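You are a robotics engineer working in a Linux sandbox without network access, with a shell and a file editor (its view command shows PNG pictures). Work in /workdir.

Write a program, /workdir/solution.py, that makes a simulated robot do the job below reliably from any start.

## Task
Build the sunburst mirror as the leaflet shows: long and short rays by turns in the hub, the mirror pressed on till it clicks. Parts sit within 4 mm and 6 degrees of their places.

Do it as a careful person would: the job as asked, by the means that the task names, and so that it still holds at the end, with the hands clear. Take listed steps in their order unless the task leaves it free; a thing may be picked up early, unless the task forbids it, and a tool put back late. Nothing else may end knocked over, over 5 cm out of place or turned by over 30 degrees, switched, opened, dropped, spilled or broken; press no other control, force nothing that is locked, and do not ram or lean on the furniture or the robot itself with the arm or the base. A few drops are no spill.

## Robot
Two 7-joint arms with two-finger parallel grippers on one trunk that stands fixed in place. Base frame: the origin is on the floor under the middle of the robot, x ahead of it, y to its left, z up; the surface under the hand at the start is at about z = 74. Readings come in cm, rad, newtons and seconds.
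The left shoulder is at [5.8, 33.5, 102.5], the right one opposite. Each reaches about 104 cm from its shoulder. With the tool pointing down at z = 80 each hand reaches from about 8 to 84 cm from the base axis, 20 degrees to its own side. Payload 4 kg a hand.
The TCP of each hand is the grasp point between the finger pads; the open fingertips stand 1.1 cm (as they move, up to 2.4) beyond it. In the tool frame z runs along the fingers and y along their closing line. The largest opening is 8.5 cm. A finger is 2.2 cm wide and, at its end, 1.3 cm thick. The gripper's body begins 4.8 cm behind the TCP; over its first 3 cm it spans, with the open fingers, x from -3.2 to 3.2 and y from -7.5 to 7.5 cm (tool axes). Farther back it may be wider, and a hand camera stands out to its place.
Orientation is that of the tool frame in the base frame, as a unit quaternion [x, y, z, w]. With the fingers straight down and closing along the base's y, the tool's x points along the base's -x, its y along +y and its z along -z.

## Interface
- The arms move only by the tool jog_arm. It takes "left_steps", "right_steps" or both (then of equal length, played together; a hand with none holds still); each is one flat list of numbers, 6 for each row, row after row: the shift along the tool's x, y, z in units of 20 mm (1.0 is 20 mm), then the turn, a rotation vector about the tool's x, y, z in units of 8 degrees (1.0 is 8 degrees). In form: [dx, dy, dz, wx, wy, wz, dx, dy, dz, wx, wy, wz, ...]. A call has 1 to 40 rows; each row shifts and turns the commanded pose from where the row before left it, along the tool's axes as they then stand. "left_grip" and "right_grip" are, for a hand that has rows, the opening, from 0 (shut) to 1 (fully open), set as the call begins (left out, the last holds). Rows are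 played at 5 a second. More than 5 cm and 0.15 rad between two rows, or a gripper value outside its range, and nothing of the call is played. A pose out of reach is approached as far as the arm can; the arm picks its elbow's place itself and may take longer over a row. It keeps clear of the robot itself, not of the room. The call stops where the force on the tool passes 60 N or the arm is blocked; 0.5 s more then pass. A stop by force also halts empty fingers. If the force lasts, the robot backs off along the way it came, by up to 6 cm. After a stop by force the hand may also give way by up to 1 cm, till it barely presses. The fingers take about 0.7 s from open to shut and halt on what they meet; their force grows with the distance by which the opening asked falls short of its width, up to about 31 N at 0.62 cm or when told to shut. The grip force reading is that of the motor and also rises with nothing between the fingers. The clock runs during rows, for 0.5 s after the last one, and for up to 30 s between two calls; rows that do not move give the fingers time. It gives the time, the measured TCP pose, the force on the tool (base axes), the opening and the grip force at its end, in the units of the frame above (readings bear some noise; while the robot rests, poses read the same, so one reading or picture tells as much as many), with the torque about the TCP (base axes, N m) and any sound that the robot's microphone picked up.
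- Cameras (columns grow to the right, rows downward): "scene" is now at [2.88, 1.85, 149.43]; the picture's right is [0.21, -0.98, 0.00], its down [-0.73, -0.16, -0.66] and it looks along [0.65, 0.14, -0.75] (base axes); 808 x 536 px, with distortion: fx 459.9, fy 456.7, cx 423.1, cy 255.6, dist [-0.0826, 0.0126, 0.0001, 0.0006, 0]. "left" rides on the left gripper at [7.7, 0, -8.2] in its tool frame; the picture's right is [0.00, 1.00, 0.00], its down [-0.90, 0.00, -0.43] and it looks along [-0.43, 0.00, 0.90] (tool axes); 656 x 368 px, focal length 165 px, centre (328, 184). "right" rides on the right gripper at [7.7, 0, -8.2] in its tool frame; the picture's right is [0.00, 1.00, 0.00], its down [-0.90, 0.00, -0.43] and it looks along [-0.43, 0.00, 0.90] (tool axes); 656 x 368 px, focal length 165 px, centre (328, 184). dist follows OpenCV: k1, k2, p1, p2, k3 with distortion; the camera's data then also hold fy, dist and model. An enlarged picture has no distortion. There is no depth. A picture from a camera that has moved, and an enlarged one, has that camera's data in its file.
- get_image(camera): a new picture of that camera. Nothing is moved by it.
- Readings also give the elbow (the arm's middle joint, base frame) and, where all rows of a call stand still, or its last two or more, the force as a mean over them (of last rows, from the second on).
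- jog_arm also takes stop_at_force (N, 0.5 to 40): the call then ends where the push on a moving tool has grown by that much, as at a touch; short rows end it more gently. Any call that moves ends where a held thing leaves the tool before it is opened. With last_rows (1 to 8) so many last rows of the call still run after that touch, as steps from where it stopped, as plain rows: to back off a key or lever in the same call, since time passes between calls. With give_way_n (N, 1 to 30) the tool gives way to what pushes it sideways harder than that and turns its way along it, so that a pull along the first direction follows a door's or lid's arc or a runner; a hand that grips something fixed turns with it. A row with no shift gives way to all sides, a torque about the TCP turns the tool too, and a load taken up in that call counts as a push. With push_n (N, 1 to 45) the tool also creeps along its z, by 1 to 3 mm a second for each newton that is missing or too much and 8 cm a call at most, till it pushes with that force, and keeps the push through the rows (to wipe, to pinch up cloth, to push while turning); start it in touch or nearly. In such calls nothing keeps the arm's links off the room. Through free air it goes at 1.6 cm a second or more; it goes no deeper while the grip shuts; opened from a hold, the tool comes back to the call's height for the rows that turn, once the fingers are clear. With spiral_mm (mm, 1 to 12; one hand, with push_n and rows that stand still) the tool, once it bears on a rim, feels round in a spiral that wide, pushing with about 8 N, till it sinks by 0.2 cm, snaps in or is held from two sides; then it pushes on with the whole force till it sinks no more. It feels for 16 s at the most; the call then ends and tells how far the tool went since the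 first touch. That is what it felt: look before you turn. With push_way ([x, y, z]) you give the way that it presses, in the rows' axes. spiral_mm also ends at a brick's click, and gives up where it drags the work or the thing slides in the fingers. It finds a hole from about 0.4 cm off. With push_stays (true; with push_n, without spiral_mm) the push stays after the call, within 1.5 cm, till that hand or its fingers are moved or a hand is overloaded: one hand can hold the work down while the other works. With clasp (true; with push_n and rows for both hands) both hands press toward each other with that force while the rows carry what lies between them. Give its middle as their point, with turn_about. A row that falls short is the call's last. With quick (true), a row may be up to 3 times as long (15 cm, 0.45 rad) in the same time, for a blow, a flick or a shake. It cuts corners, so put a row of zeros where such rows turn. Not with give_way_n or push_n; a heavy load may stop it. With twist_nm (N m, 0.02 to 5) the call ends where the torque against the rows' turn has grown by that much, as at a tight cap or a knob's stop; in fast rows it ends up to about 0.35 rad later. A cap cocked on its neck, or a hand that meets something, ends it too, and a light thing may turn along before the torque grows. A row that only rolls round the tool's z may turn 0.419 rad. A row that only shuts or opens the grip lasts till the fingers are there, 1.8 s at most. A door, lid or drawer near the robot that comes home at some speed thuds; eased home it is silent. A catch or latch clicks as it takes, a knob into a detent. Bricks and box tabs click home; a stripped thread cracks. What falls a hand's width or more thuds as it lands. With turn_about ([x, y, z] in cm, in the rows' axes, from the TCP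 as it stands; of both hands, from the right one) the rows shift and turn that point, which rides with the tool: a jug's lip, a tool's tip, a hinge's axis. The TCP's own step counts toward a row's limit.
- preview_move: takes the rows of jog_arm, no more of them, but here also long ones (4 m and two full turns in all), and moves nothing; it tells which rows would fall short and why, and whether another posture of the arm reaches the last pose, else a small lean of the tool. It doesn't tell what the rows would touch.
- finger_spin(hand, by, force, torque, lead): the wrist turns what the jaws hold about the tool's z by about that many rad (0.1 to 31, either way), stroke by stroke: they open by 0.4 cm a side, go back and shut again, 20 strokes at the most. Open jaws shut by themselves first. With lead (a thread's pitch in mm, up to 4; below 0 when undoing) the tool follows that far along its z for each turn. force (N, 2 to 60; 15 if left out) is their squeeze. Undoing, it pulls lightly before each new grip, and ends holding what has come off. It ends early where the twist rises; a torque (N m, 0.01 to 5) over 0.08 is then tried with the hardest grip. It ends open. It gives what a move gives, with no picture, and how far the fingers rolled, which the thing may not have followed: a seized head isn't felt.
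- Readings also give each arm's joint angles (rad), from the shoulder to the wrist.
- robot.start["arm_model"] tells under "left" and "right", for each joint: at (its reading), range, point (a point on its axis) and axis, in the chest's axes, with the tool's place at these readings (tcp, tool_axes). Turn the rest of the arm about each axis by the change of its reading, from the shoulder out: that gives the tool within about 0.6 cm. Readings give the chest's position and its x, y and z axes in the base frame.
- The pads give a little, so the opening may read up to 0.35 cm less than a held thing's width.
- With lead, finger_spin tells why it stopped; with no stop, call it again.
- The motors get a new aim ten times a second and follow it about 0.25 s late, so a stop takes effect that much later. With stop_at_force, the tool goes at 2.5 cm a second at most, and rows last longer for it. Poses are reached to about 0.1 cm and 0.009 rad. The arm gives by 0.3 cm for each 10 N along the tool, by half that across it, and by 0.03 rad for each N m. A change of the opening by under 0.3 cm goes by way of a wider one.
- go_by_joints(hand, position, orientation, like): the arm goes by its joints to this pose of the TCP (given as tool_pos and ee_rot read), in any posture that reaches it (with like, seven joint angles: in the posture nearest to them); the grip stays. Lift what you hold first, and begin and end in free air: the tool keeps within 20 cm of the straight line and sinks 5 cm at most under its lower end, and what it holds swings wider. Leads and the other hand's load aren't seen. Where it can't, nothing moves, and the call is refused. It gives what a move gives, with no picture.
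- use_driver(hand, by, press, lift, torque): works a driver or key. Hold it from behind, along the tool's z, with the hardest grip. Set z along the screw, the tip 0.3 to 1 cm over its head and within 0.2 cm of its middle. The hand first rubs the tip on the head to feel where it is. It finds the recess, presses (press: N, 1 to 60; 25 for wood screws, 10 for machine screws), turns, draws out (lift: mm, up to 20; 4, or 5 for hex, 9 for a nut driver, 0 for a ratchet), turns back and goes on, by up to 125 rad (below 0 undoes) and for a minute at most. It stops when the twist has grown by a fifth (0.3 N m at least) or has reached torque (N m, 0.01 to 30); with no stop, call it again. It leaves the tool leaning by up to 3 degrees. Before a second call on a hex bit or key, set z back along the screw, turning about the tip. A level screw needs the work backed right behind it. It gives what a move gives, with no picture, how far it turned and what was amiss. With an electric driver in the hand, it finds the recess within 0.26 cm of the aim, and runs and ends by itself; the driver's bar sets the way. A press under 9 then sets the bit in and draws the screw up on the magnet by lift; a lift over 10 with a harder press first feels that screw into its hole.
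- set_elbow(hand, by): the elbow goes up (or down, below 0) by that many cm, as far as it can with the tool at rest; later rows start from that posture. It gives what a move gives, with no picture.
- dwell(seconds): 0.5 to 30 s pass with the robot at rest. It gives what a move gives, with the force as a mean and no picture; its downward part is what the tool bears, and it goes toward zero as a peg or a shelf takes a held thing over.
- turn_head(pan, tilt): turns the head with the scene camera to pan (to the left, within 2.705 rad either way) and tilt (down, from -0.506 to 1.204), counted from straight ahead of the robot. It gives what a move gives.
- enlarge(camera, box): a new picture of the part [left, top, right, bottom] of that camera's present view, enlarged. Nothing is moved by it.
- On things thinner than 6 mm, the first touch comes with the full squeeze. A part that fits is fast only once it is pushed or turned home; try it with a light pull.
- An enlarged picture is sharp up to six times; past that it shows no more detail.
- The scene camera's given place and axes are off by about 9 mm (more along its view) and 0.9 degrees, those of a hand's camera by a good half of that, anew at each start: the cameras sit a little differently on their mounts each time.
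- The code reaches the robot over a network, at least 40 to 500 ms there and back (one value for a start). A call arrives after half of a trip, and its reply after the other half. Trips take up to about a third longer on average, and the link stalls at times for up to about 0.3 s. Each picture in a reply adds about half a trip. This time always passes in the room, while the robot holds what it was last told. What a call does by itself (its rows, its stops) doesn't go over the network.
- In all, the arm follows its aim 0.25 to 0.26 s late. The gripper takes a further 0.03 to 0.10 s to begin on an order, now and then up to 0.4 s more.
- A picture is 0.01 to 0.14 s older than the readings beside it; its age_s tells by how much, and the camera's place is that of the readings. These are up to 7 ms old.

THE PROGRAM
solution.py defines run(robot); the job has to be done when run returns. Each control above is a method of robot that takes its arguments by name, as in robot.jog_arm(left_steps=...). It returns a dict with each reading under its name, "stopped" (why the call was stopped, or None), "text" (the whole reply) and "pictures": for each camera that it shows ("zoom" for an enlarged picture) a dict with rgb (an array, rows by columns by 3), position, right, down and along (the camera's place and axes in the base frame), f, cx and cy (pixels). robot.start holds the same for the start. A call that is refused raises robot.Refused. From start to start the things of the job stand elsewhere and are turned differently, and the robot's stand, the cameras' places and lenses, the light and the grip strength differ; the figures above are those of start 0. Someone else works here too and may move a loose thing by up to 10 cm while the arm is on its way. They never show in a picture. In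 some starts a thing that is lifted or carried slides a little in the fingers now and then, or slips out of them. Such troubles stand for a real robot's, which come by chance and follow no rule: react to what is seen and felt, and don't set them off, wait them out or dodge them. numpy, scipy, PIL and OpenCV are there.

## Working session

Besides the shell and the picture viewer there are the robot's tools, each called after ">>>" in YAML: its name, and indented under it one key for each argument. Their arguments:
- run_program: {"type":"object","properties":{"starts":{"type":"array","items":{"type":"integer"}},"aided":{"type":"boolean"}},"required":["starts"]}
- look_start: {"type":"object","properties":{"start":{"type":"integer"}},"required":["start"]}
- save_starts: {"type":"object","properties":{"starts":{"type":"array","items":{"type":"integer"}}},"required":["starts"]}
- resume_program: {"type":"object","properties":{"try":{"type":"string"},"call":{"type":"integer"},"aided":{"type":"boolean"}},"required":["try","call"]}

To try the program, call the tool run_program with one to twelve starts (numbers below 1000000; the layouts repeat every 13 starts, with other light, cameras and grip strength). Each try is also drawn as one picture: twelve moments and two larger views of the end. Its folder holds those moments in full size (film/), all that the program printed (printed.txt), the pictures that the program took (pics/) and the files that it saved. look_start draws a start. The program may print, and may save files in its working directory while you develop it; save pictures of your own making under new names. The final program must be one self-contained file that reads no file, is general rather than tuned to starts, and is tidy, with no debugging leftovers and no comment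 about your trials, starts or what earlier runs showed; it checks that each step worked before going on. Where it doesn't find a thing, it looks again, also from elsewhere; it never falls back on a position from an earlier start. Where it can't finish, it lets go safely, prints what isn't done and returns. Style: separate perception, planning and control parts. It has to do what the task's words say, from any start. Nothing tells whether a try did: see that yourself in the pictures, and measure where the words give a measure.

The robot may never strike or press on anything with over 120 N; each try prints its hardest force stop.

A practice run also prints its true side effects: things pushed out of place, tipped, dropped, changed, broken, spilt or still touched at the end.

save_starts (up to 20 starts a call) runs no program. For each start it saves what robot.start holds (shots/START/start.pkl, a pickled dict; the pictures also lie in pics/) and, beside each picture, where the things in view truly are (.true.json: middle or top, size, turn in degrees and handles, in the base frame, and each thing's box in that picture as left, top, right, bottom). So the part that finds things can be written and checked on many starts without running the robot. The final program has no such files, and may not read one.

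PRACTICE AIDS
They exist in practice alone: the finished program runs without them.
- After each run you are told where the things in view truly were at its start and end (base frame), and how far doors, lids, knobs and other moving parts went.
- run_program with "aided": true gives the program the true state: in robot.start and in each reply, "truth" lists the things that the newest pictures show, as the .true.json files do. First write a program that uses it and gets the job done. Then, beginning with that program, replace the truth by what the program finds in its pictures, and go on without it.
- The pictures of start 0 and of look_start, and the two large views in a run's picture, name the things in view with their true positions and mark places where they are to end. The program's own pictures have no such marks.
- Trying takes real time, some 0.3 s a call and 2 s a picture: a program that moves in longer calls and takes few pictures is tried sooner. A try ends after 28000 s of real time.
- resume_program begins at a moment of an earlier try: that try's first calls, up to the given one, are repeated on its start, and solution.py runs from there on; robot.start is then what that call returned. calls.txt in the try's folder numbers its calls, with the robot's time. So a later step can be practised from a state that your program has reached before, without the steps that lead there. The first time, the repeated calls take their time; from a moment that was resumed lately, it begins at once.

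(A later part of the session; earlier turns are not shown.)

>>> run_program:
  starts: [0,1,2,4,5,6,7,8,9,10,11,12]
  aided: true

```text
start 0: the program ran to its end; ended at 29 s after 6 calls; force stops 0; side effects: none; picture: runs/006_start0/film.png
truly, at the start (base frame, cm): sunburst hub middle [66.3, 11.9, 75.9], turned -18.0 degrees; long ray middle [53.5, 27.1, 75.6], turned 117.0 degrees; short ray middle [56.1, 2.7, 75.8], turned -82.0 degrees; long ray middle [64.9, 32.9, 75.8], turned 105.0 degrees; short ray middle [65.8, -0.8, 75.8], turned 29.0 degrees; long ray middle [72.9, 27.7, 75.8], turned -112.0 degrees; short ray middle [73.5, -10.5, 75.8], turned -105.0 degrees; long ray middle [82.4, 43.3, 75.8], turned -77.0 degrees; short ray middle [82.2, -3.0, 75.8], turned 139.0 degrees; round mirror middle [62.9, -14.5, 75.6], turned -165.0 degrees; sunburst mirror project board middle [69.5, 14.5, 74.4], turned -90.0 degrees
truly, at the end (base frame, cm): sunburst hub middle [66.3, 11.9, 75.9], turned -18.0 degrees; long ray middle [53.5, 27.1, 75.6], turned 117.0 degrees; short ray middle [56.1, 2.7, 75.8], turned -82.0 degrees; long ray middle [64.9, 32.9, 75.8], turned 105.0 degrees; short ray middle [65.8, -0.8, 75.8], turned 29.0 degrees; long ray middle [72.9, 27.7, 75.8], turned -112.0 degrees; short ray middle [73.5, -10.5, 75.8], turned -105.0 degrees; long ray middle [82.4, 43.3, 75.8], turned -77.0 degrees; short ray middle [82.2, -3.0, 75.8], turned 139.0 degrees; round mirror middle [62.9, -14.5, 75.6], turned -165.0 degrees
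go left [32.94, 55.02, 102.01] q [-0.621, 0.127, 0.077, 1.808, -0.012, 1.204, -1.913] el [10.02, 36.42, 144.18] F [0.8, -0.9, -0.1] w 8.5 0.0 None 13.4 []
go right [33.01, -54.97, 102.07] q [-0.613, 0.129, 0.086, 1.806, -0.012, 1.208, -1.92] el [10.13, -36.56, 143.94] F [0.0, 0.4, -0.6] w 8.52 0.0 None 27.0 []
[0.216, 0.846]
dict_keys(['stopped', 'text', 'time_s', 'left_tool_pos', 'left_ee_rot', 'left_force', 'left_torque', 'left_gripper_width', 'left_grip_force', 'left_joint angles', 'left_elbow', 'right_tool_pos', 'right_ee_rot', 'right_force', 'right_torque', 'right_gripper_width', 'right_grip_force', 'right_joint angles', 'right_elbow', 'chest position', 'chest axes', 'head pan, tilt', 'truth', 'pictures']) []
[385, 161, 723, 378] 1059.6
[137, 145, 464, 341] 1097.5
[{'name': 'sunburst hub', 'centre': [66.3, 11.9, 75.9], 'size': [9.6, 9.6, 2.2], 'yaw': -18.0, 'tilt': 0, 'foot_top_z': [74.8, 77.0]}, {'name': 'round mirror', 'centre': [62.9, -14.5, 75.6], 'size': [5.8, 5.8, 1.6], 'yaw': -165.0, 'tilt': 0, 'foot_top_z': [74.8, 76.4]}]

start 1: the program ran to its end; ended at 31 s after 6 calls; force stops 0; side effects: none; picture: runs/006_start1/film.png
truly, at the start (base frame, cm): sunburst hub middle [65.7, 16.1, 75.9], turned 149.0 degrees; long ray middle [50.0, 27.7, 75.0], turned -76.0 degrees; short ray middle [53.0, -1.5, 75.0], turned 99.0 degrees; long ray middle [60.0, 35.7, 75.8], turned 100.0 degrees; short ray middle [61.3, -8.3, 75.8], turned 146.0 degrees; long ray middle [73.0, 34.2, 75.8], turned 92.0 degrees; short ray middle [74.0, -11.9, 75.8], turned 92.0 degrees; long ray middle [79.5, 21.3, 75.8], turned -87.0 degrees; short ray middle [78.4, -0.3, 75.8], turned 1.0 degrees; round mirror middle [59.8, -16.9, 75.6], turned 110.0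 degrees; sunburst mirror project board middle [69.5, 9.5, 74.4], turned -90.0 degrees
truly, at the end (base frame, cm): sunburst hub middle [65.7, 16.1, 75.9], turned 149.0 degrees; long ray middle [50.0, 27.7, 75.0], turned -76.0 degrees; short ray middle [53.0, -1.5, 75.0], turned 99.0 degrees; long ray middle [60.0, 35.7, 75.8], turned 100.0 degrees; short ray middle [61.3, -8.3, 75.8], turned 146.0 degrees; long ray middle [73.0, 34.2, 75.8], turned 92.0 degrees; short ray middle [74.0, -11.9, 75.8], turned 92.0 degrees; long ray middle [79.5, 21.3, 75.8], turned -87.0 degrees; short ray middle [78.4, -0.3, 75.8], turned 1.0 degrees; round mirror middle [59.8, -16.9, 75.6], turned 110.0 degrees
go left [33.04, 54.99, 102.02] q [-0.593, 0.129, 0.108, 1.808, -0.016, 1.206, -1.909] el [10.44, 36.6, 144.51] F [0.0, -0.8, 0.9] w 8.5 0.1 None 14.1 []
go right [33.0, -54.98, 102.01] q [-0.62, 0.127, 0.075, 1.81, -0.009, 1.204, -1.922] el [9.92, -36.56, 144.33] F [0.3, 0.6, 0.4] w 8.53 0.1 None 27.8 []
[0.038, 0.911]
dict_keys(['stopped', 'text', 'time_s', 'left_tool_pos', 'left_ee_rot', 'left_force', 'left_torque', 'left_gripper_width', 'left_grip_force', 'left_joint angles', 'left_elbow', 'right_tool_pos', 'right_ee_rot', 'right_force', 'right_torque', 'right_gripper_width', 'right_grip_force', 'right_joint angles', 'right_elbow', 'chest position', 'chest axes', 'head pan, tilt', 'truth', 'pictures']) []
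[390, 174, 685, 364] 1060.4
[173, 159, 459, 331] 1095.8
[{'name': 'sunburst hub', 'centre': [65.7, 16.1, 75.9], 'size': [9.6, 9.6, 2.2], 'yaw': 149.0, 'tilt': 0, 'foot_top_z': [74.8, 77.0]}, {'name': 'round mirror', 'centre': [59.8, -16.9, 75.6], 'size': [5.8, 5.8, 1.6], 'yaw': 110.0, 'tilt': 0, 'foot_top_z': [74.8, 76.4]}]

start 2: the program ran to its end; ended at 19 s after 6 calls; force stops 0; side effects: none; picture: runs/006_start2/film.png
truly, at the start (base frame, cm): sunburst hub middle [68.6, -3.2, 75.9], turned 103.0 degrees; long ray middle [57.0, 16.7, 75.8], turned -173.0 degrees; short ray middle [55.9, -20.6, 75.8], turned -96.0 degrees; long ray middle [65.9, 24.2, 75.8], turned 86.0 degrees; short ray middle [62.0, -21.5, 75.8], turned -68.0 degrees; long ray middle [72.5, 28.7, 75.8], turned -115.0 degrees; short ray middle [73.7, -22.3, 75.8], turned -67.0 degrees; long ray middle [80.1, 15.4, 75.8], turned -120.0 degrees; short ray middle [82.4, -24.5, 75.8], turned -169.0 degrees; round mirror middle [63.3, -36.9, 75.2], turned -38.0 degrees; sunburst mirror project board middle [69.5, -0.5, 74.4], turned -90.0 degrees
truly, at the end (base frame, cm): sunburst hub middle [68.6, -3.2, 75.9], turned 103.0 degrees; long ray middle [57.0, 16.7, 75.8], turned -173.0 degrees; short ray middle [55.9, -20.6, 75.8], turned -96.0 degrees; long ray middle [65.9, 24.2, 75.8], turned 86.0 degrees; short ray middle [62.0, -21.5, 75.8], turned -68.0 degrees; long ray middle [72.5, 28.7, 75.8], turned -115.0 degrees; short ray middle [73.7, -22.3, 75.8], turned -67.0 degrees; long ray middle [80.1, 15.4, 75.8], turned -120.0 degrees; short ray middle [82.4, -24.5, 75.8], turned -169.0 degrees; round mirror middle [63.3, -36.9, 75.2], turned -38.0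 degrees
go left [33.04, 55.0, 101.99] q [-0.625, 0.131, 0.075, 1.806, -0.014, 1.206, -1.915] el [10.26, 36.82, 144.33] F [0.5, -0.8, -0.1] w 8.52 0.0 None 13.4 []
go right [32.97, -55.04, 101.98] q [-0.613, 0.129, 0.087, 1.808, -0.012, 1.206, -1.916] el [10.1, -36.6, 144.14] F [0.5, 0.3, 0.1] w 8.52 0.1 None 17.2 []
[-0.134, 0.876]
dict_keys(['stopped', 'text', 'time_s', 'left_tool_pos', 'left_ee_rot', 'left_force', 'left_torque', 'left_gripper_width', 'left_grip_force', 'left_joint angles', 'left_elbow', 'right_tool_pos', 'right_ee_rot', 'right_force', 'right_torque', 'right_gripper_width', 'right_grip_force', 'right_joint angles', 'right_elbow', 'chest position', 'chest axes', 'head pan, tilt', 'truth', 'pictures']) []
[392, 180, 664, 355] 1062.1
[192, 167, 455, 325] 1099.9
[{'name': 'sunburst hub', 'centre': [68.6, -3.2, 75.9], 'size': [9.6, 9.6, 2.2], 'yaw': 103.0, 'tilt': 0, 'foot_top_z': [74.8, 77.0]}, {'name': 'round mirror', 'centre': [63.3, -36.9, 75.2], 'size': [5.8, 5.8, 1.6], 'yaw': -38.0, 'tilt': 9, 'foot_top_z': [73.8, 76.7]}]

start 4: the program ran to its end; ended at 30 s after 6 calls; force stops 0; side effects: none; picture: runs/006_start4/film.png
truly, at the start (base frame, cm): sunburst hub middle [63.4, 9.4, 75.9], turned -176.0 degrees; long ray middle [57.0, 41.6, 75.8], turned 103.0 degrees; short ray middle [54.0, -7.1, 75.8], turned 89.0 degrees; long ray middle [59.8, 29.0, 75.8], turned -46.0 degrees; short ray middle [61.3, -0.8, 75.8], turned 152.0 degrees; long ray middle [68.9, 40.0, 75.8], turned -19.0 degrees; short ray middle [72.1, -9.0, 75.8], turned -87.0 degrees; long ray middle [75.4, 24.1, 75.8], turned -169.0 degrees; short ray middle [79.8, -10.5, 75.8], turned -17.0 degrees; round mirror middle [59.9, -14.3, 75.6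], turned -88.0 degrees; sunburst mirror project board middle [68.2, 10.0, 74.4], turned -89.0 degrees
truly, at the end (base frame, cm): sunburst hub middle [63.4, 9.4, 75.9], turned -176.0 degrees; long ray middle [57.0, 41.6, 75.8], turned 103.0 degrees; short ray middle [54.0, -7.1, 75.8], turned 89.0 degrees; long ray middle [59.8, 29.0, 75.8], turned -46.0 degrees; short ray middle [61.3, -0.8, 75.8], turned 152.0 degrees; long ray middle [68.9, 40.0, 75.8], turned -19.0 degrees; short ray middle [72.1, -9.0, 75.8], turned -87.0 degrees; long ray middle [75.4, 24.1, 75.8], turned -169.0 degrees; short ray middle [79.8, -10.5, 75.8], turned -17.0 degrees; round mirror middle [59.9, -14.3, 75.6], turned -88.0 degrees
go left [32.96, 54.99, 102.01] q [-0.595, 0.127, 0.108, 1.81, -0.017, 1.206, -1.904] el [9.95, 36.39, 144.21] F [0.3, 0.0, -0.1] w 8.52 0.3 None 13.4 []
go right [33.0, -54.97, 102.01] q [-0.618, 0.131, 0.08, 1.806, -0.012, 1.208, -1.918] el [10.13, -36.87, 144.05] F [-0.5, -0.2, -0.6] w 8.52 0.0 None 27.4 []
[0.222, 0.871]
dict_keys(['stopped', 'text', 'time_s', 'left_tool_pos', 'left_ee_rot', 'left_force', 'left_torque', 'left_gripper_width', 'left_grip_force', 'left_joint angles', 'left_elbow', 'right_tool_pos', 'right_ee_rot', 'right_force', 'right_torque', 'right_gripper_width', 'right_grip_force', 'right_joint angles', 'right_elbow', 'chest position', 'chest axes', 'head pan, tilt', 'truth', 'pictures']) []
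[384, 157, 734, 383] 1061.1
[127, 140, 466, 344] 1097.7
[{'name': 'sunburst hub', 'centre': [63.4, 9.4, 75.9], 'size': [9.6, 9.6, 2.2], 'yaw': -176.0, 'tilt': 0, 'foot_top_z': [74.8, 77.0]}, {'name': 'round mirror', 'centre': [59.9, -14.3, 75.6], 'size': [5.8, 5.8, 1.6], 'yaw': -88.0, 'tilt': 0, 'foot_top_z': [74.8, 76.4]}]

start 5: the program ran to its end; ended at 29 s after 6 calls; force stops 0; side effects: none; picture: runs/006_start5/film.png
truly, at the start (base frame, cm): sunburst hub middle [66.4, 15.1, 75.9], turned -134.0 degrees; long ray middle [54.8, 44.0, 75.8], turned -146.0 degrees; short ray middle [54.3, -4.6, 75.8], turned -167.0 degrees; long ray middle [64.9, 29.5, 75.8], turned -149.0 degrees; short ray middle [63.3, -8.2, 75.8], turned 82.0 degrees; long ray middle [65.6, 42.3, 75.8], turned -63.0 degrees; short ray middle [71.4, 0.4, 75.8], turned -114.0 degrees; long ray middle [77.8, 27.3, 75.8], turned 97.0 degrees; short ray middle [80.9, 7.2, 75.8], turned -46.0 degrees; round mirror middle [74.8, -16.2, 75.3], turned 49.0 degrees; sunburst mirror project board middle [69.5, 19.5, 74.4], turned -90.0 degrees
truly, at the end (base frame, cm): sunburst hub middle [66.4, 15.1, 75.9], turned -134.0 degrees; long ray middle [54.8, 44.0, 75.8], turned -146.0 degrees; short ray middle [54.3, -4.6, 75.8], turned -167.0 degrees; long ray middle [64.9, 29.5, 75.8], turned -149.0 degrees; short ray middle [63.3, -8.2, 75.8], turned 82.0 degrees; long ray middle [65.6, 42.3, 75.8], turned -63.0 degrees; short ray middle [71.4, 0.4, 75.8], turned -114.0 degrees; long ray middle [77.8, 27.3, 75.8], turned 97.0 degrees; short ray middle [80.9, 7.2, 75.8], turned -46.0 degrees; round mirror middle [74.8, -16.2, 75.3], turned 49.0 degrees
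go left [32.99, 55.02, 101.98] q [-0.642, 0.131, 0.052, 1.806, -0.005, 1.208, -1.922] el [9.99, 37.09, 143.9] F [-0.3, 0.1, 0.2] w 8.53 0.1 None 13.9 []
go right [32.98, -55.01, 101.99] q [-0.628, 0.131, 0.066, 1.805, -0.007, 1.21, -1.92] el [10.13, -36.79, 144.08] F [0.3, 0.3, -0.5] w 8.53 0.1 None 27.3 []
[0.278, 0.883]
dict_keys(['stopped', 'text', 'time_s', 'left_tool_pos', 'left_ee_rot', 'left_force', 'left_torque', 'left_gripper_width', 'left_grip_force', 'left_joint angles', 'left_elbow', 'right_tool_pos', 'right_ee_rot', 'right_force', 'right_torque', 'right_gripper_width', 'right_grip_force', 'right_joint angles', 'right_elbow', 'chest position', 'chest axes', 'head pan, tilt', 'truth', 'pictures']) []
[386, 163, 721, 378] 1058.2
[141, 146, 465, 341] 1097.1
[{'name': 'sunburst hub', 'centre': [66.4, 15.1, 75.9], 'size': [9.6, 9.6, 2.2], 'yaw': -134.0, 'tilt': 0, 'foot_top_z': [74.8, 77.0]}, {'name': 'round mirror', 'centre': [74.8, -16.2, 75.3], 'size': [5.8, 5.8, 1.6], 'yaw': 49.0, 'tilt': 10, 'foot_top_z': [73.8, 76.8]}]

start 6: the program ran to its end; ended at 30 s after 6 calls; force stops 0; side effects: none; picture: runs/006_start6/film.png
truly, at the start (base frame, cm): sunburst hub middle [64.8, 11.3, 75.9], turned -180.0 degrees; long ray middle [55.0, 40.3, 75.8], turned -54.0 degrees; short ray middle [56.7, -9.2, 75.8], turned -133.0 degrees; long ray middle [61.3, 21.4, 75.8], turned 17.0 degrees; short ray middle [68.0, -5.5, 75.8], turned -4.0 degrees; long ray middle [74.1, 33.9, 75.8], turned -35.0 degrees; short ray middle [73.2, -17.5, 75.8], turned 63.0 degrees; long ray middle [80.3, 21.9, 75.8], turned -158.0 degrees; short ray middle [80.0, -9.6, 75.8], turned -92.0 degrees; round mirror middle [62.9, -22.6, 75.6], turned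 -145.0 degrees; sunburst mirror project board middle [69.5, 9.5, 74.4], turned -90.0 degrees
truly, at the end (base frame, cm): sunburst hub middle [64.8, 11.3, 75.9], turned -180.0 degrees; long ray middle [55.0, 40.3, 75.8], turned -54.0 degrees; short ray middle [56.7, -9.2, 75.8], turned -133.0 degrees; long ray middle [61.3, 21.4, 75.8], turned 17.0 degrees; short ray middle [68.0, -5.5, 75.8], turned -4.0 degrees; long ray middle [74.1, 33.9, 75.8], turned -35.0 degrees; short ray middle [73.2, -17.5, 75.8], turned 63.0 degrees; long ray middle [80.3, 21.9, 75.8], turned -158.0 degrees; short ray middle [80.0, -9.6, 75.8], turned -92.0 degrees; round mirror middle [62.9, -22.6, 75.6], turned -145.0 degrees
go left [33.04, 54.97, 102.0] q [-0.646, 0.131, 0.04, 1.806, -0.002, 1.206, -1.927] el [10.17, 36.73, 144.31] F [-0.4, -0.9, -0.7] w 8.5 0.0 None 13.7 []
go right [33.05, -54.98, 102.01] q [-0.63, 0.131, 0.068, 1.805, -0.012, 1.208, -1.916] el [10.24, -36.77, 144.12] F [-0.4, 0.7, 0.6] w 8.53 0.1 None 27.2 []
[0.157, 0.855]
dict_keys(['stopped', 'text', 'time_s', 'left_tool_pos', 'left_ee_rot', 'left_force', 'left_torque', 'left_gripper_width', 'left_grip_force', 'left_joint angles', 'left_elbow', 'right_tool_pos', 'right_ee_rot', 'right_force', 'right_torque', 'right_gripper_width', 'right_grip_force', 'right_joint angles', 'right_elbow', 'chest position', 'chest axes', 'head pan, tilt', 'truth', 'pictures']) []
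[388, 168, 702, 370] 1058.2
[158, 152, 461, 335] 1098.9
[{'name': 'sunburst hub', 'centre': [64.8, 11.3, 75.9], 'size': [9.6, 9.6, 2.2], 'yaw': -180.0, 'tilt': 0, 'foot_top_z': [74.8, 77.0]}, {'name': 'round mirror', 'centre': [62.9, -22.6, 75.6], 'size': [5.8, 5.8, 1.6], 'yaw': -145.0, 'tilt': 0, 'foot_top_z': [74.8, 76.4]}]

start 7: the program ran to its end; ended at 30 s after 6 calls; force stops 0; side effects: none; picture: runs/006_start7/film.png
truly, at the start (base frame, cm): sunburst hub middle [66.1, 10.2, 75.9], turned 101.0 degrees; long ray middle [58.6, 26.5, 75.8], turned -109.0 degrees; short ray middle [52.9, -16.2, 75.8], turned -97.0 degrees; long ray middle [66.9, 36.8, 75.8], turned 83.0 degrees; short ray middle [58.3, -4.4, 75.8], turned -5.0 degrees; long ray middle [71.4, 24.6, 75.8], turned -172.0 degrees; short ray middle [69.0, -5.1, 75.8], turned 134.0 degrees; long ray middle [77.4, 33.1, 75.8], turned -32.0 degrees; short ray middle [81.1, -12.9, 75.8], turned -174.0 degrees; round mirror middle [63.5, -19.7, 75.6], turned -119.0 degrees; sunburst mirror project board middle [69.0, 11.9, 74.4], turned -93.0 degrees
truly, at the end (base frame, cm): sunburst hub middle [66.1, 10.2, 75.9], turned 101.0 degrees; long ray middle [58.6, 26.5, 75.8], turned -109.0 degrees; short ray middle [52.9, -16.2, 75.8], turned -97.0 degrees; long ray middle [66.9, 36.8, 75.8], turned 83.0 degrees; short ray middle [58.3, -4.4, 75.8], turned -5.0 degrees; long ray middle [71.4, 24.6, 75.8], turned -172.0 degrees; short ray middle [69.0, -5.1, 75.8], turned 134.0 degrees; long ray middle [77.4, 33.1, 75.8], turned -32.0 degrees; short ray middle [81.1, -12.9, 75.8], turned -174.0 degrees; round mirror middle [63.5, -19.7, 75.6], turned -119.0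 degrees
go left [33.01, 55.04, 101.97] q [-0.599, 0.131, 0.101, 1.806, -0.012, 1.208, -1.913] el [10.41, 36.4, 144.25] F [0.3, 0.4, 0.3] w 8.53 0.2 None 13.6 []
go right [32.96, -54.99, 101.95] q [-0.648, 0.129, 0.047, 1.81, -0.007, 1.204, -1.918] el [9.91, -36.83, 144.3] F [0.6, -0.6, -0.2] w 8.52 0.0 None 27.1 []
[0.072, 0.794]
dict_keys(['stopped', 'text', 'time_s', 'left_tool_pos', 'left_ee_rot', 'left_force', 'left_torque', 'left_gripper_width', 'left_grip_force', 'left_joint angles', 'left_elbow', 'right_tool_pos', 'right_ee_rot', 'right_force', 'right_torque', 'right_gripper_width', 'right_grip_force', 'right_joint angles', 'right_elbow', 'chest position', 'chest axes', 'head pan, tilt', 'truth', 'pictures']) []
[383, 157, 739, 386] 1057.7
[123, 139, 466, 346] 1100.2
[{'name': 'sunburst hub', 'centre': [66.1, 10.2, 75.9], 'size': [9.6, 9.6, 2.2], 'yaw': 101.0, 'tilt': 0, 'foot_top_z': [74.8, 77.0]}, {'name': 'round mirror', 'centre': [63.5, -19.7, 75.6], 'size': [5.8, 5.8, 1.6], 'yaw': -119.0, 'tilt': 0, 'foot_top_z': [74.8, 76.4]}]

start 8: the program ran to its end; ended at 19 s after 6 calls; force stops 0; side effects: none; picture: runs/006_start8/film.png
truly, at the start (base frame, cm): sunburst hub middle [66.1, 30.5, 75.9], turned -158.0 degrees; long ray middle [57.2, 44.3, 75.8], turned -89.0 degrees; short ray middle [59.0, 0.4, 75.8], turned -87.0 degrees; long ray middle [62.9, 49.9, 75.8], turned -101.0 degrees; short ray middle [62.4, 7.8, 75.8], turned -6.0 degrees; long ray middle [73.6, 47.5, 75.8], turned -100.0 degrees; short ray middle [71.3, 4.5, 75.8], turned 134.0 degrees; long ray middle [82.6, 54.1, 75.7], turned 128.0 degrees; short ray middle [81.5, 5.6, 75.8], turned -17.0 degrees; round mirror middle [66.6, -3.8, 75.6], turned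 87.0 degrees; sunburst mirror project board middle [69.5, 19.5, 74.4], turned -90.0 degrees
truly, at the end (base frame, cm): sunburst hub middle [66.1, 30.5, 75.9], turned -158.0 degrees; long ray middle [57.2, 44.3, 75.8], turned -89.0 degrees; short ray middle [59.0, 0.4, 75.8], turned -87.0 degrees; long ray middle [62.9, 49.9, 75.8], turned -101.0 degrees; short ray middle [62.4, 7.8, 75.8], turned -6.0 degrees; long ray middle [73.6, 47.5, 75.8], turned -100.0 degrees; short ray middle [71.3, 4.5, 75.8], turned 134.0 degrees; long ray middle [82.6, 54.1, 75.7], turned 128.0 degrees; short ray middle [81.5, 5.6, 75.8], turned -17.0 degrees; round mirror middle [66.6, -3.8, 75.6], turned 87.0 degrees
go left [32.96, 54.99, 102.05] q [-0.628, 0.129, 0.07, 1.806, -0.01, 1.208, -1.918] el [9.93, 36.55, 144.54] F [0.6, 0.3, 1.0] w 8.53 0.0 None 3.4 []
go right [33.02, -54.99, 102.03] q [-0.642, 0.131, 0.051, 1.805, -0.007, 1.21, -1.925] el [10.05, -36.76, 144.34] F [0.2, 0.5, 0.1] w 8.52 0.0 None 16.9 []
[0.283, 0.852]
dict_keys(['stopped', 'text', 'time_s', 'left_tool_pos', 'left_ee_rot', 'left_force', 'left_torque', 'left_gripper_width', 'left_grip_force', 'left_joint angles', 'left_elbow', 'right_tool_pos', 'right_ee_rot', 'right_force', 'right_torque', 'right_gripper_width', 'right_grip_force', 'right_joint angles', 'right_elbow', 'chest position', 'chest axes', 'head pan, tilt', 'truth', 'pictures']) []
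[387, 164, 714, 375] 1061.5
[146, 147, 463, 338] 1097.1
[{'name': 'sunburst hub', 'centre': [66.1, 30.5, 75.9], 'size': [9.6, 9.6, 2.2], 'yaw': -158.0, 'tilt': 0, 'foot_top_z': [74.8, 77.0]}, {'name': 'round mirror', 'centre': [66.6, -3.8, 75.6], 'size': [5.8, 5.8, 1.6], 'yaw': 87.0, 'tilt': 0, 'foot_top_z': [74.8, 76.4]}]

start 9: the program ran to its end; ended at 30 s after 6 calls; force stops 0; side effects: none; picture: runs/006_start9/film.png
truly, at the start (base frame, cm): sunburst hub middle [63.7, 9.2, 75.9], turned -40.0 degrees; long ray middle [56.5, 31.5, 75.8], turned 74.0 degrees; short ray middle [52.2, -9.0, 75.0], turned 99.0 degrees; long ray middle [66.0, 29.2, 75.8], turned 86.0 degrees; short ray middle [66.1, -14.6, 75.8], turned -94.0 degrees; long ray middle [75.2, 22.2, 75.8], turned 68.0 degrees; short ray middle [73.0, -14.6, 75.8], turned -88.0 degrees; long ray middle [94.3, 27.6, 75.0], turned -30.0 degrees; short ray middle [78.7, -11.6, 75.8], turned -98.0 degrees; round mirror middle [64.1, -26.3, 75.6], turned 113.0 degrees; sunburst mirror project board middle [69.5, 4.5, 74.4], turned -90.0 degrees
truly, at the end (base frame, cm): sunburst hub middle [63.7, 9.2, 75.9], turned -40.0 degrees; long ray middle [56.5, 31.5, 75.8], turned 74.0 degrees; short ray middle [52.2, -9.0, 75.0], turned 99.0 degrees; long ray middle [66.0, 29.2, 75.8], turned 86.0 degrees; short ray middle [66.1, -14.6, 75.8], turned -94.0 degrees; long ray middle [75.2, 22.2, 75.8], turned 68.0 degrees; short ray middle [73.0, -14.6, 75.8], turned -88.0 degrees; long ray middle [94.3, 27.6, 75.0], turned -30.0 degrees; short ray middle [78.7, -11.6, 75.8], turned -98.0 degrees; round mirror middle [64.1, -26.3, 75.6], turned 113.0 degrees
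go left [32.99, 54.95, 101.99] q [-0.609, 0.126, 0.086, 1.813, -0.01, 1.201, -1.918] el [10.0, 36.43, 144.19] F [-0.2, -0.8, 0.5] w 8.51 0.0 None 14.0 []
go right [32.96, -55.01, 101.99] q [-0.667, 0.129, 0.03, 1.808, -0.009, 1.204, -1.92] el [10.04, -36.7, 144.54] F [-0.2, 0.1, 0.0] w 8.54 0.1 None 27.5 []
[0.054, 0.852]
dict_keys(['stopped', 'text', 'time_s', 'left_tool_pos', 'left_ee_rot', 'left_force', 'left_torque', 'left_gripper_width', 'left_grip_force', 'left_joint angles', 'left_elbow', 'right_tool_pos', 'right_ee_rot', 'right_force', 'right_torque', 'right_gripper_width', 'right_grip_force', 'right_joint angles', 'right_elbow', 'chest position', 'chest axes', 'head pan, tilt', 'truth', 'pictures']) []
[391, 176, 676, 359] 1062.6
[181, 161, 457, 328] 1099.0
[{'name': 'sunburst hub', 'centre': [63.7, 9.2, 75.9], 'size': [9.6, 9.6, 2.2], 'yaw': -40.0, 'tilt': 0, 'foot_top_z': [74.8, 77.0]}, {'name': 'round mirror', 'centre': [64.1, -26.3, 75.6], 'size': [5.8, 5.8, 1.6], 'yaw': 113.0, 'tilt': 0, 'foot_top_z': [74.8, 76.4]}]

start 10: the program ran to its end; ended at 18 s after 6 calls; force stops 0; side effects: none; picture: runs/006_start10/film.png
truly, at the start (base frame, cm): sunburst hub middle [67.5, 11.3, 75.9], turned 3.0 degrees; long ray middle [56.0, 34.5, 75.8], turned 29.0 degrees; short ray middle [54.2, -9.8, 75.6], turned 119.0 degrees; long ray middle [66.3, 32.0, 75.8], turned -73.0 degrees; short ray middle [68.5, -14.2, 75.8], turned -95.0 degrees; long ray middle [74.1, 36.6, 75.8], turned -76.0 degrees; short ray middle [73.3, -16.0, 75.8], turned -88.0 degrees; long ray middle [78.5, 23.2, 75.8], turned -89.0 degrees; short ray middle [83.7, -12.4, 75.8], turned -110.0 degrees; round mirror middle [66.6, -25.4, 75.6], turned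 -64.0 degrees
truly, at the end (base frame, cm): sunburst hub middle [67.5, 11.3, 75.9], turned 3.0 degrees; long ray middle [56.0, 34.5, 75.8], turned 29.0 degrees; short ray middle [54.2, -9.8, 75.6], turned 119.0 degrees; long ray middle [66.3, 32.0, 75.8], turned -73.0 degrees; short ray middle [68.5, -14.2, 75.8], turned -95.0 degrees; long ray middle [74.1, 36.6, 75.8], turned -76.0 degrees; short ray middle [73.3, -16.0, 75.8], turned -88.0 degrees; long ray middle [78.5, 23.2, 75.8], turned -89.0 degrees; short ray middle [83.7, -12.4, 75.8], turned -110.0 degrees; round mirror middle [66.6, -25.4, 75.6], turned -64.0 degrees
go left [32.96, 55.06, 102.0] q [-0.63, 0.133, 0.068, 1.803, -0.009, 1.211, -1.92] el [9.94, 36.73, 144.3] F [0.4, 0.1, -0.1] w 8.51 0.0 None 2.3 []
go right [33.05, -55.02, 101.95] q [-0.63, 0.129, 0.068, 1.81, -0.01, 1.203, -1.913] el [10.09, -36.62, 144.27] F [-0.3, -1.2, -0.3] w 8.51 0.0 None 16.1 []
[-0.093, 0.99]
dict_keys(['stopped', 'text', 'time_s', 'left_tool_pos', 'left_ee_rot', 'left_force', 'left_torque', 'left_gripper_width', 'left_grip_force', 'left_joint angles', 'left_elbow', 'right_tool_pos', 'right_ee_rot', 'right_force', 'right_torque', 'right_gripper_width', 'right_grip_force', 'right_joint angles', 'right_elbow', 'chest position', 'chest axes', 'head pan, tilt', 'truth', 'pictures']) []
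[389, 170, 697, 369] 1061.4
[162, 155, 461, 335] 1095.6
[{'name': 'sunburst hub', 'centre': [67.5, 11.3, 75.9], 'size': [9.6, 9.6, 2.2], 'yaw': 3.0, 'tilt': 0, 'foot_top_z': [74.8, 77.0]}, {'name': 'round mirror', 'centre': [66.6, -25.4, 75.6], 'size': [5.8, 5.8, 1.6], 'yaw': -64.0, 'tilt': 0, 'foot_top_z': [74.8, 76.4]}]

start 11: the program ran to its end; ended at 18 s after 6 calls; force stops 0; side effects: none; picture: runs/006_start11/film.png
truly, at the start (base frame, cm): sunburst hub middle [72.7, 17.3, 75.9], turned 113.0 degrees; long ray middle [59.4, 21.1, 75.8], turned 95.0 degrees; short ray middle [53.8, -2.2, 75.6], turned 114.0 degrees; long ray middle [66.0, 34.2, 75.8], turned 86.0 degrees; short ray middle [66.3, -11.1, 75.8], turned -163.0 degrees; long ray middle [74.5, 38.7, 75.8], turned -85.0 degrees; short ray middle [68.7, -0.8, 75.8], turned 172.0 degrees; long ray middle [83.1, 23.3, 75.8], turned 80.0 degrees; short ray middle [82.0, -14.1, 75.8], turned 173.0 degrees; round mirror middle [64.2, -20.8, 75.6], turned -41.0 degrees; sunburst mirror project board middle [69.5, 9.5, 74.4], turned -90.0 degrees
truly, at the end (base frame, cm): sunburst hub middle [72.7, 17.3, 75.9], turned 113.0 degrees; long ray middle [59.4, 21.1, 75.8], turned 95.0 degrees; short ray middle [53.8, -2.2, 75.6], turned 114.0 degrees; long ray middle [66.0, 34.2, 75.8], turned 86.0 degrees; short ray middle [66.3, -11.1, 75.8], turned -163.0 degrees; long ray middle [74.5, 38.7, 75.8], turned -85.0 degrees; short ray middle [68.7, -0.8, 75.8], turned 172.0 degrees; long ray middle [83.1, 23.3, 75.8], turned 80.0 degrees; short ray middle [82.0, -14.1, 75.8], turned 173.0 degrees; round mirror middle [64.2, -20.8, 75.6], turned -41.0 degrees
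go left [32.97, 55.01, 102.01] q [-0.654, 0.133, 0.037, 1.805, -0.003, 1.211, -1.927] el [10.03, 36.97, 144.24] F [-0.1, -0.2, 1.5] w 8.53 0.0 None 2.1 []
go right [32.99, -54.95, 101.99] q [-0.644, 0.127, 0.044, 1.81, -0.002, 1.203, -1.925] el [10.26, -36.74, 144.15] F [0.5, 0.1, 0.2] w 8.52 0.0 None 15.7 []
[0.087, 0.862]
dict_keys(['stopped', 'text', 'time_s', 'left_tool_pos', 'left_ee_rot', 'left_force', 'left_torque', 'left_gripper_width', 'left_grip_force', 'left_joint angles', 'left_elbow', 'right_tool_pos', 'right_ee_rot', 'right_force', 'right_torque', 'right_gripper_width', 'right_grip_force', 'right_joint angles', 'right_elbow', 'chest position', 'chest axes', 'head pan, tilt', 'truth', 'pictures']) []
[387, 166, 708, 373] 1060.3
[152, 150, 462, 337] 1100.2
[{'name': 'sunburst hub', 'centre': [72.7, 17.3, 75.9], 'size': [9.6, 9.6, 2.2], 'yaw': 113.0, 'tilt': 0, 'foot_top_z': [74.8, 77.0]}, {'name': 'round mirror', 'centre': [64.2, -20.8, 75.6], 'size': [5.8, 5.8, 1.6], 'yaw': -41.0, 'tilt': 0, 'foot_top_z': [74.8, 76.4]}]

start 12: the program ran to its end; ended at 30 s after 6 calls; force stops 0; side effects: none; picture: runs/006_start12/film.png
truly, at the start (base frame, cm): sunburst hub middle [69.5, -0.5, 75.9], turned -90.0 degrees; long ray middle [59.1, 27.5, 75.8], turned 79.0 degrees; short ray middle [61.1, -23.4, 75.8], turned -2.0 degrees; long ray middle [66.8, 12.2, 75.8], turned 5.0 degrees; short ray middle [64.3, -15.6, 75.8], turned 96.0 degrees; long ray middle [73.0, 24.2, 75.8], turned 92.0 degrees; short ray middle [72.8, -13.9, 75.8], turned -99.0 degrees; long ray middle [80.0, 27.3, 75.8], turned -89.0 degrees; short ray middle [76.5, -26.3, 75.8], turned 112.0 degrees; round mirror middle [65.0, -34.1, 75.6], turned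 46.0 degrees; sunburst mirror project board middle [69.5, -0.5, 74.4], turned -90.0 degrees
truly, at the end (base frame, cm): sunburst hub middle [69.5, -0.5, 75.9], turned -90.0 degrees; long ray middle [59.1, 27.5, 75.8], turned 79.0 degrees; short ray middle [61.1, -23.4, 75.8], turned -2.0 degrees; long ray middle [66.8, 12.2, 75.8], turned 5.0 degrees; short ray middle [64.3, -15.6, 75.8], turned 96.0 degrees; long ray middle [73.0, 24.2, 75.8], turned 92.0 degrees; short ray middle [72.8, -13.9, 75.8], turned -99.0 degrees; long ray middle [80.0, 27.3, 75.8], turned -89.0 degrees; short ray middle [76.5, -26.3, 75.8], turned 112.0 degrees; round mirror middle [65.0, -34.1, 75.6], turned 46.0 degrees
go left [32.98, 54.97, 102.03] q [-0.602, 0.129, 0.099, 1.808, -0.014, 1.208, -1.911] el [10.38, 36.35, 144.33] F [-0.4, 1.0, 0.1] w 8.52 0.1 None 13.6 []
go right [32.97, -54.98, 102.04] q [-0.618, 0.129, 0.077, 1.806, -0.009, 1.21, -1.915] el [10.32, -36.51, 144.26] F [0.4, 0.1, -0.4] w 8.52 0.1 None 27.1 []
[-0.003, 0.841]
dict_keys(['stopped', 'text', 'time_s', 'left_tool_pos', 'left_ee_rot', 'left_force', 'left_torque', 'left_gripper_width', 'left_grip_force', 'left_joint angles', 'left_elbow', 'right_tool_pos', 'right_ee_rot', 'right_force', 'right_torque', 'right_gripper_width', 'right_grip_force', 'right_joint angles', 'right_elbow', 'chest position', 'chest axes', 'head pan, tilt', 'truth', 'pictures']) []
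[392, 178, 672, 358] 1060.7
[186, 164, 457, 327] 1098.4
[{'name': 'sunburst hub', 'centre': [69.5, -0.5, 75.9], 'size': [9.6, 9.6, 2.2], 'yaw': -90.0, 'tilt': 0, 'foot_top_z': [74.8, 77.0]}, {'name': 'round mirror', 'centre': [65.0, -34.1, 75.6], 'size': [5.8, 5.8, 1.6], 'yaw': 46.0, 'tilt': 0, 'foot_top_z': [74.8, 76.4]}]
```

```bash
cd /workdir/runs; ls; cat 006*/printed.txt | cut -c1-1500
```

```text
002_start11
003_start11
004_start3
005_start3
006_start0
006_start1
006_start10
006_start11
006_start12
006_start2
006_start4
006_start5
006_start6
006_start7
006_start8
006_start9
go left [32.94, 55.02, 102.01] q [-0.621, 0.127, 0.077, 1.808, -0.012, 1.204, -1.913] el [10.02, 36.42, 144.18] F [0.8, -0.9, -0.1] w 8.5 0.0 None 13.4 []
go right [33.01, -54.97, 102.07] q [-0.613, 0.129, 0.086, 1.806, -0.012, 1.208, -1.92] el [10.13, -36.56, 143.94] F [0.0, 0.4, -0.6] w 8.52 0.0 None 27.0 []
[0.216, 0.846]
dict_keys(['stopped', 'text', 'time_s', 'left_tool_pos', 'left_ee_rot', 'left_force', 'left_torque', 'left_gripper_width', 'left_grip_force', 'left_joint angles', 'left_elbow', 'right_tool_pos', 'right_ee_rot', 'right_force', 'right_torque', 'right_gripper_width', 'right_grip_force', 'right_joint angles', 'right_elbow', 'chest position', 'chest axes', 'head pan, tilt', 'truth', 'pictures']) []
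[385, 161, 723, 378] 1059.6
[137, 145, 464, 341] 1097.5
[{'name': 'sunburst hub', 'centre': [66.3, 11.9, 75.9], 'size': [9.6, 9.6, 2.2], 'yaw': -18.0, 'tilt': 0, 'foot_top_z': [74.8, 77.0]}, {'name': 'round mirror', 'centre': [62.9, -14.5, 75.6], 'size': [5.8, 5.8, 1.6], 'yaw': -165.0, 'tilt': 0, 'foot_top_z': [74.8, 76.4]}]
go left [33.04, 54.99, 102.02] q [-0.593, 0.129, 0.108, 1.808, -0.016, 1.206, -1.909] el [10.44, 36.6, 144.51] F [0.0, -0.8, 0.9] w 8.5 0.1 None 14.1 []
go right [33.0, -54.98, 102.01] q [-0.62, 0.127, 0.075, 1.81, -0.009, 1.204, -1.922] el [9.92, -36.56, 144.33] F [0.3, 0.6, 0.4] w 8.53 0.1 None 27.8 []
[0.038, 0.911]
dict_keys(['stopped', 'text', 'time_s', 'left_tool_pos', 'left_ee_rot', 'left_force', 'left_torque', 'left_gripper_width', 'left_grip_force', 'left_joint angles', 'left_elbow', 'right_tool_pos', 'right_ee_rot', 'right_force', 'right_torque', 'right_gripper_width', 'right_grip_force', 'right_joint angles', 'right_elbow', 'chest position', 'chest axes', 'head pan, tilt', 'truth', 'pictures']) []
[390, 174, 685, 364] 1060.4
[173, 159, 459, 331] 1095.8
[{'name': 'sunburst hub', 'centre': [65.7, 16.1, 75.9], 'size': [9.6, 9.6, 2.2], 'yaw': 149.0, 'tilt': 0, 'foot_top_z': [74.8, 77.0]}, {'name': 'round mirror', 'centre': [59.8, -16.9, 75.6], 'size': [5.8, 5.8, 1.6], 'yaw': 110.0, 'tilt': 0, 'foot_top_z': [74.8, 76.4]}]
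go left [32.96, 55.06, 102.0] q [-0.63, 0.133, 0.068, 1.803, -0.009, 1.211, -1.92] el [9.94, 36.73, 144.3] F [0.4, 0.1, -0.1] w 8.51 0.0 None 2.3 []
go right [33.05, -55.02, 101.95] q [-0.63, 0.129, 0.068, 1.81, -0.01, 1.203, -1.913] el [10.09, -36.62, 144.27] F [-0.3, -1.2, -0.3] w 8.51 0.0 None 16.1 []
[-0.093, 0.99]
dict_keys(['stopped', 'text', 'time_s', 'left_tool_pos', 'left_ee_rot', 'left_force', 'left_torque', 'left_gripper_width', 'left_grip_force', 'left_joint angles', 'left_elbow', 'right_tool_pos', 'right_ee_rot', 'right_force', 'right_torque', 'right_gripper_width', 'right_grip_force', 'right_joint angles', 'right_elbow', 'chest position', 'chest axes', 'head pan, tilt', 'truth', 'pictures']) []
[389, 170, 697, 369] 1061.4
[162, 155, 461, 335] 1095.6
[{'name': 'sunburst hub', 'centre': [67.5, 11.3, 75.9], 'size': [9.6, 9.6, 2.2], 'yaw': 3.0, 'tilt': 0, 'foot_top_z': [74.8, 77.0]}, {'name': 'round mirror', 'centre': [66.6, -25.4, 75.6], 'size': [5.8, 5.8, 1.6], 'yaw': -64.0, 'tilt': 0, 'foot_top_z': [74.8, 76.4]}]
go left [32.97, 55.01, 102.01] q [-0.654, 0.133, 0.037, 1.805, -0.003, 1.211, -1.927] el [10.03, 36.97, 144.24] F [-0.1, -0.2, 1.5] w 8.53 0.0 None 2.1 []
go right [32.99, -54.95, 101.99] q [-0.644, 0.127, 0.044, 1.81, -0.002, 1.203, -1.925] el [10.26, -36.74, 144.15] F [0.5, 0.1, 0.2] w 8.52 0.0 None 15.7 []
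[0.087, 0.862]
dict_keys(['stopped', 'text', 'time_s', 'left_tool_pos', 'left_ee_rot', 'left_force', 'left_torque', 'left_gripper_width', 'left_grip_force', 'left_joint angles', 'left_elbow', 'right_tool_pos', 'right_ee_rot', 'right_force', 'right_torque', 'right_gripper_width', 'right_grip_force', 'right_joint angles', 'right_elbow', 'chest position', 'chest axes', 'head pan, tilt', 'truth', 'pictures']) []
[387, 166, 708, 373] 1060.3
[152, 150, 462, 337] 1100.2
[{'name': 'sunburst hub', 'centre': [72.7, 17.3, 75.9], 'size': [9.6, 9.6, 2.2], 'yaw': 113.0, 'tilt': 0, 'foot_top_z': [74.8, 77.0]}, {'name': 'round mirror', 'centre': [64.2, -20.8, 75.6], 'size': [5.8, 5.8, 1.6], 'yaw': -41.0, 'tilt': 0, 'foot_top_z': [74.8, 76.4]}]
go left [32.98, 54.97, 102.03] q [-0.602, 0.129, 0.099, 1.808, -0.014, 1.208, -1.911] el [10.38, 36.35, 144.33] F [-0.4, 1.0, 0.1] w 8.52 0.1 None 13.6 []
go right [32.97, -54.98, 102.04] q [-0.618, 0.129, 0.077, 1.806, -0.009, 1.21, -1.915] el [10.32, -36.51, 144.26] F [0.4, 0.1, -0.4] w 8.52 0.1 None 27.1 []
[-0.003, 0.841]
dict_keys(['stopped', 'text', 'time_s', 'left_tool_pos', 'left_ee_rot', 'left_force', 'left_torque', 'left_gripper_width', 'left_grip_force', 'left_joint angles', 'left_elbow', 'right_tool_pos', 'right_ee_rot', 'right_force', 'right_torque', 'right_gripper_width', 'right_grip_force', 'right_joint angles', 'right_elbow', 'chest position', 'chest axes', 'head pan, tilt', 'truth', 'pictures']) []
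[392, 178, 672, 358] 1060.7
[186, 164, 457, 327] 1098.4
[{'name': 'sunburst hub', 'centre': [69.5, -0.5, 75.9], 'size': [9.6, 9.6, 2.2], 'yaw': -90.0, 'tilt': 0, 'foot_top_z': [74.8, 77.0]}, {'name': 'round mirror', 'centre': [65.0, -34.1, 75.6], 'size': [5.8, 5.8, 1.6], 'yaw': 46.0, 'tilt': 0, 'foot_top_z': [74.8, 76.4]}]
go left [33.04, 55.0, 101.99] q [-0.625, 0.131, 0.075, 1.806, -0.014, 1.206, -1.915] el [10.26, 36.82, 144.33] F [0.5, -0.8, -0.1] w 8.52 0.0 None 13.4 []
go right [32.97, -55.04, 101.98] q [-0.613, 0.129, 0.087, 1.808, -0.012, 1.206, -1.916] el [10.1, -36.6, 144.14] F [0.5, 0.3, 0.1] w 8.52 0.1 None 17.2 []
[-0.134, 0.876]
dict_keys(['stopped', 'text', 'time_s', 'left_tool_pos', 'left_ee_rot', 'left_force', 'left_torque', 'left_gripper_width', 'left_grip_force', 'left_joint angles', 'left_elbow', 'right_tool_pos', 'right_ee_rot', 'right_force', 'right_torque', 'right_gripper_width', 'right_grip_force', 'right_joint angles', 'right_elbow', 'chest position', 'chest axes', 'head pan, tilt', 'truth', 'pictures']) []
[392, 180, 664, 355] 1062.1
[192, 167, 455, 325] 1099.9
[{'name': 'sunburst hub', 'centre': [68.6, -3.2, 75.9], 'size': [9.6, 9.6, 2.2], 'yaw': 103.0, 'tilt': 0, 'foot_top_z': [74.8, 77.0]}, {'name': 'round mirror', 'centre': [63.3, -36.9, 75.2], 'size': [5.8, 5.8, 1.6], 'yaw': -38.0, 'tilt': 9, 'foot_top_z': [73.8, 76.7]}]
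go left [32.96, 54.99, 102.01] q [-0.595, 0.127, 0.108, 1.81, -0.017, 1.206, -1.904] el [9.95, 36.39, 144.21] F [0.3, 0.0, -0.1] w 8.52 0.3 None 13.4 []
go right [33.0, -54.97, 102.01] q [-0.618, 0.131, 0.08, 1.806, -0.012, 1.208, -1.918] el [10.13, -36.87, 144.05] F [-0.5, -0.2, -0.6] w 8.52 0.0 None 27.4 []
[0.222, 0.871]
dict_keys(['stopped', 'text', 'time_s', 'left_tool_pos', 'left_ee_rot', 'left_force', 'left_torque', 'left_gripper_width', 'left_grip_force', 'left_joint angles', 'left_elbow', 'right_tool_pos', 'right_ee_rot', 'right_force', 'right_torque', 'right_gripper_width', 'right_grip_force', 'right_joint angles', 'right_elbow', 'chest position', 'chest axes', 'head pan, tilt', 'truth', 'pictures']) []
[384, 157, 734, 383] 1061.1
[127, 140, 466, 344] 1097.7
[{'name': 'sunburst hub', 'centre': [63.4, 9.4, 75.9], 'size': [9.6, 9.6, 2.2], 'yaw': -176.0, 'tilt': 0, 'foot_top_z': [74.8, 77.0]}, {'name': 'round mirror', 'centre': [59.9, -14.3, 75.6], 'size': [5.8, 5.8, 1.6], 'yaw': -88.0, 'tilt': 0, 'foot_top_z': [74.8, 76.4]}]
go left [32.99, 55.02, 101.98] q [-0.642, 0.131, 0.052, 1.806, -0.005, 1.208, -1.922] el [9.99, 37.09, 143.9] F [-0.3, 0.1, 0.2] w 8.53 0.1 None 13.9 []
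go right [32.98, -55.01, 101.99] q [-0.628, 0.131, 0.066, 1.805, -0.007, 1.21, -1.92] el [10.13, -36.79, 144.08] F [0.3, 0.3, -0.5] w 8.53 0.1 None 27.3 []
[0.278, 0.883]
dict_keys(['stopped', 'text', 'time_s', 'left_tool_pos', 'left_ee_rot', 'left_force', 'left_torque', 'left_gripper_width', 'left_grip_force', 'left_joint angles', 'left_elbow', 'right_tool_pos', 'right_ee_rot', 'right_force', 'right_torque', 'right_gripper_width', 'right_grip_force', 'right_joint angles', 'right_elbow', 'chest position', 'chest axes', 'head pan, tilt', 'truth', 'pictures']) []
[386, 163, 721, 378] 1058.2
[141, 146, 465, 341] 1097.1
[{'name': 'sunburst hub', 'centre': [66.4, 15.1, 75.9], 'size': [9.6, 9.6, 2.2], 'yaw': -134.0, 'tilt': 0, 'foot_top_z': [74.8, 77.0]}, {'name': 'round mirror', 'centre': [74.8, -16.2, 75.3], 'size': [5.8, 5.8, 1.6], 'yaw': 49.0, 'tilt': 10, 'foot_top_z': [73.8, 76.8]}]
go left [33.04, 54.97, 102.0] q [-0.646, 0.131, 0.04, 1.806, -0.002, 1.206, -1.927] el [10.17, 36.73, 144.31] F [-0.4, -0.9, -0.7] w 8.5 0.0 None 13.7 []
go right [33.05, -54.98, 102.01] q [-0.63, 0.131, 0.068, 1.805, -0.012, 1.208, -1.916] el [10.24, -36.77, 144.12] F [-0.4, 0.7, 0.6] w 8.53 0.1 None 27.2 []
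[0.157, 0.855]
dict_keys(['stopped', 'text', 'time_s', 'left_tool_pos', 'left_ee_rot', 'left_force', 'left_torque', 'left_gripper_width', 'left_grip_force', 'left_joint angles', 'left_elbow', 'right_tool_pos', 'right_ee_rot', 'right_force', 'right_torque', 'right_gripper_width', 'right_grip_force', 'right_joint angles', 'right_elbow', 'chest position', 'chest axes', 'head pan, tilt', 'truth', 'pictures']) []
[388, 168, 702, 370] 1058.2
[158, 152, 461, 335] 1098.9
[{'name': 'sunburst hub', 'centre': [64.8, 11.3, 75.9], 'size': [9.6, 9.6, 2.2], 'yaw': -180.0, 'tilt': 0, 'foot_top_z': [74.8, 77.0]}, {'name': 'round mirror', 'centre': [62.9, -22.6, 75.6], 'size': [5.8, 5.8, 1.6], 'yaw': -145.0, 'tilt': 0, 'foot_top_z': [74.8, 76.4]}]
go left [33.01, 55.04, 101.97] q [-0.599, 0.131, 0.101, 1.806, -0.012, 1.208, -1.913] el [10.41, 36.4, 144.25] F [0.3, 0.4, 0.3] w 8.53 0.2 None 13.6 []
go right [32.96, -54.99, 101.95] q [-0.648, 0.129, 0.047, 1.81, -0.007, 1.204, -1.918] el [9.91, -36.83, 144.3] F [0.6, -0.6, -0.2] w 8.52 0.0 None 27.1 []
[0.072, 0.794]
dict_keys(['stopped', 'text', 'time_s', 'left_tool_pos', 'left_ee_rot', 'left_force', 'left_torque', 'left_gripper_width', 'left_grip_force', 'left_joint angles', 'left_elbow', 'right_tool_pos', 'right_ee_rot', 'right_force', 'right_torque', 'right_gripper_width', 'right_grip_force', 'right_joint angles', 'right_elbow', 'chest position', 'chest axes', 'head pan, tilt', 'truth', 'pictures']) []
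[383, 157, 739, 386] 1057.7
[123, 139, 466, 346] 1100.2
[{'name': 'sunburst hub', 'centre': [66.1, 10.2, 75.9], 'size': [9.6, 9.6, 2.2], 'yaw': 101.0, 'tilt': 0, 'foot_top_z': [74.8, 77.0]}, {'name': 'round mirror', 'centre': [63.5, -19.7, 75.6], 'size': [5.8, 5.8, 1.6], 'yaw': -119.0, 'tilt': 0, 'foot_top_z': [74.8, 76.4]}]
go left [32.96, 54.99, 102.05] q [-0.628, 0.129, 0.07, 1.806, -0.01, 1.208, -1.918] el [9.93, 36.55, 144.54] F [0.6, 0.3, 1.0] w 8.53 0.0 None 3.4 []
go right [33.02, -54.99, 102.03] q [-0.642, 0.131, 0.051, 1.805, -0.007, 1.21, -1.925] el [10.05, -36.76, 144.34] F [0.2, 0.5, 0.1] w 8.52 0.0 None 16.9 []
[0.283, 0.852]
dict_keys(['stopped', 'text', 'time_s', 'left_tool_pos', 'left_ee_rot', 'left_force', 'left_torque', 'left_gripper_width', 'left_grip_force', 'left_joint angles', 'left_elbow', 'right_tool_pos', 'right_ee_rot', 'right_force', 'right_torque', 'right_gripper_width', 'right_grip_force', 'right_joint angles', 'right_elbow', 'chest position', 'chest axes', 'head pan, tilt', 'truth', 'pictures']) []
[387, 164, 714, 375] 1061.5
[146, 147, 463, 338] 1097.1
[{'name': 'sunburst hub', 'centre': [66.1, 30.5, 75.9], 'size': [9.6, 9.6, 2.2], 'yaw': -158.0, 'tilt': 0, 'foot_top_z': [74.8, 77.0]}, {'name': 'round mirror', 'centre': [66.6, -3.8, 75.6], 'size': [5.8, 5.8, 1.6], 'yaw': 87.0, 'tilt': 0, 'foot_top_z': [74.8, 76.4]}]
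go left [32.99, 54.95, 101.99] q [-0.609, 0.126, 0.086, 1.813, -0.01, 1.201, -1.918] el [10.0, 36.43, 144.19] F [-0.2, -0.8, 0.5] w 8.51 0.0 None 14.0 []
go right [32.96, -55.01, 101.99] q [-0.667, 0.129, 0.03, 1.808, -0.009, 1.204, -1.92] el [10.04, -36.7, 144.54] F [-0.2, 0.1, 0.0] w 8.54 0.1 None 27.5 []
[0.054, 0.852]
dict_keys(['stopped', 'text', 'time_s', 'left_tool_pos', 'left_ee_rot', 'left_force', 'left_torque', 'left_gripper_width', 'left_grip_force', 'left_joint angles', 'left_elbow', 'right_tool_pos', 'right_ee_rot', 'right_force', 'right_torque', 'right_gripper_width', 'right_grip_force', 'right_joint angles', 'right_elbow', 'chest position', 'chest axes', 'head pan, tilt', 'truth', 'pictures']) []
[391, 176, 676, 359] 1062.6
[181, 161, 457, 328] 1099.0
[{'name': 'sunburst hub', 'centre': [63.7, 9.2, 75.9], 'size': [9.6, 9.6, 2.2], 'yaw': -40.0, 'tilt': 0, 'foot_top_z': [74.8, 77.0]}, {'name': 'round mirror', 'centre': [64.1, -26.3, 75.6], 'size': [5.8, 5.8, 1.6], 'yaw': 113.0, 'tilt': 0, 'foot_top_z': [74.8, 76.4]}]
```

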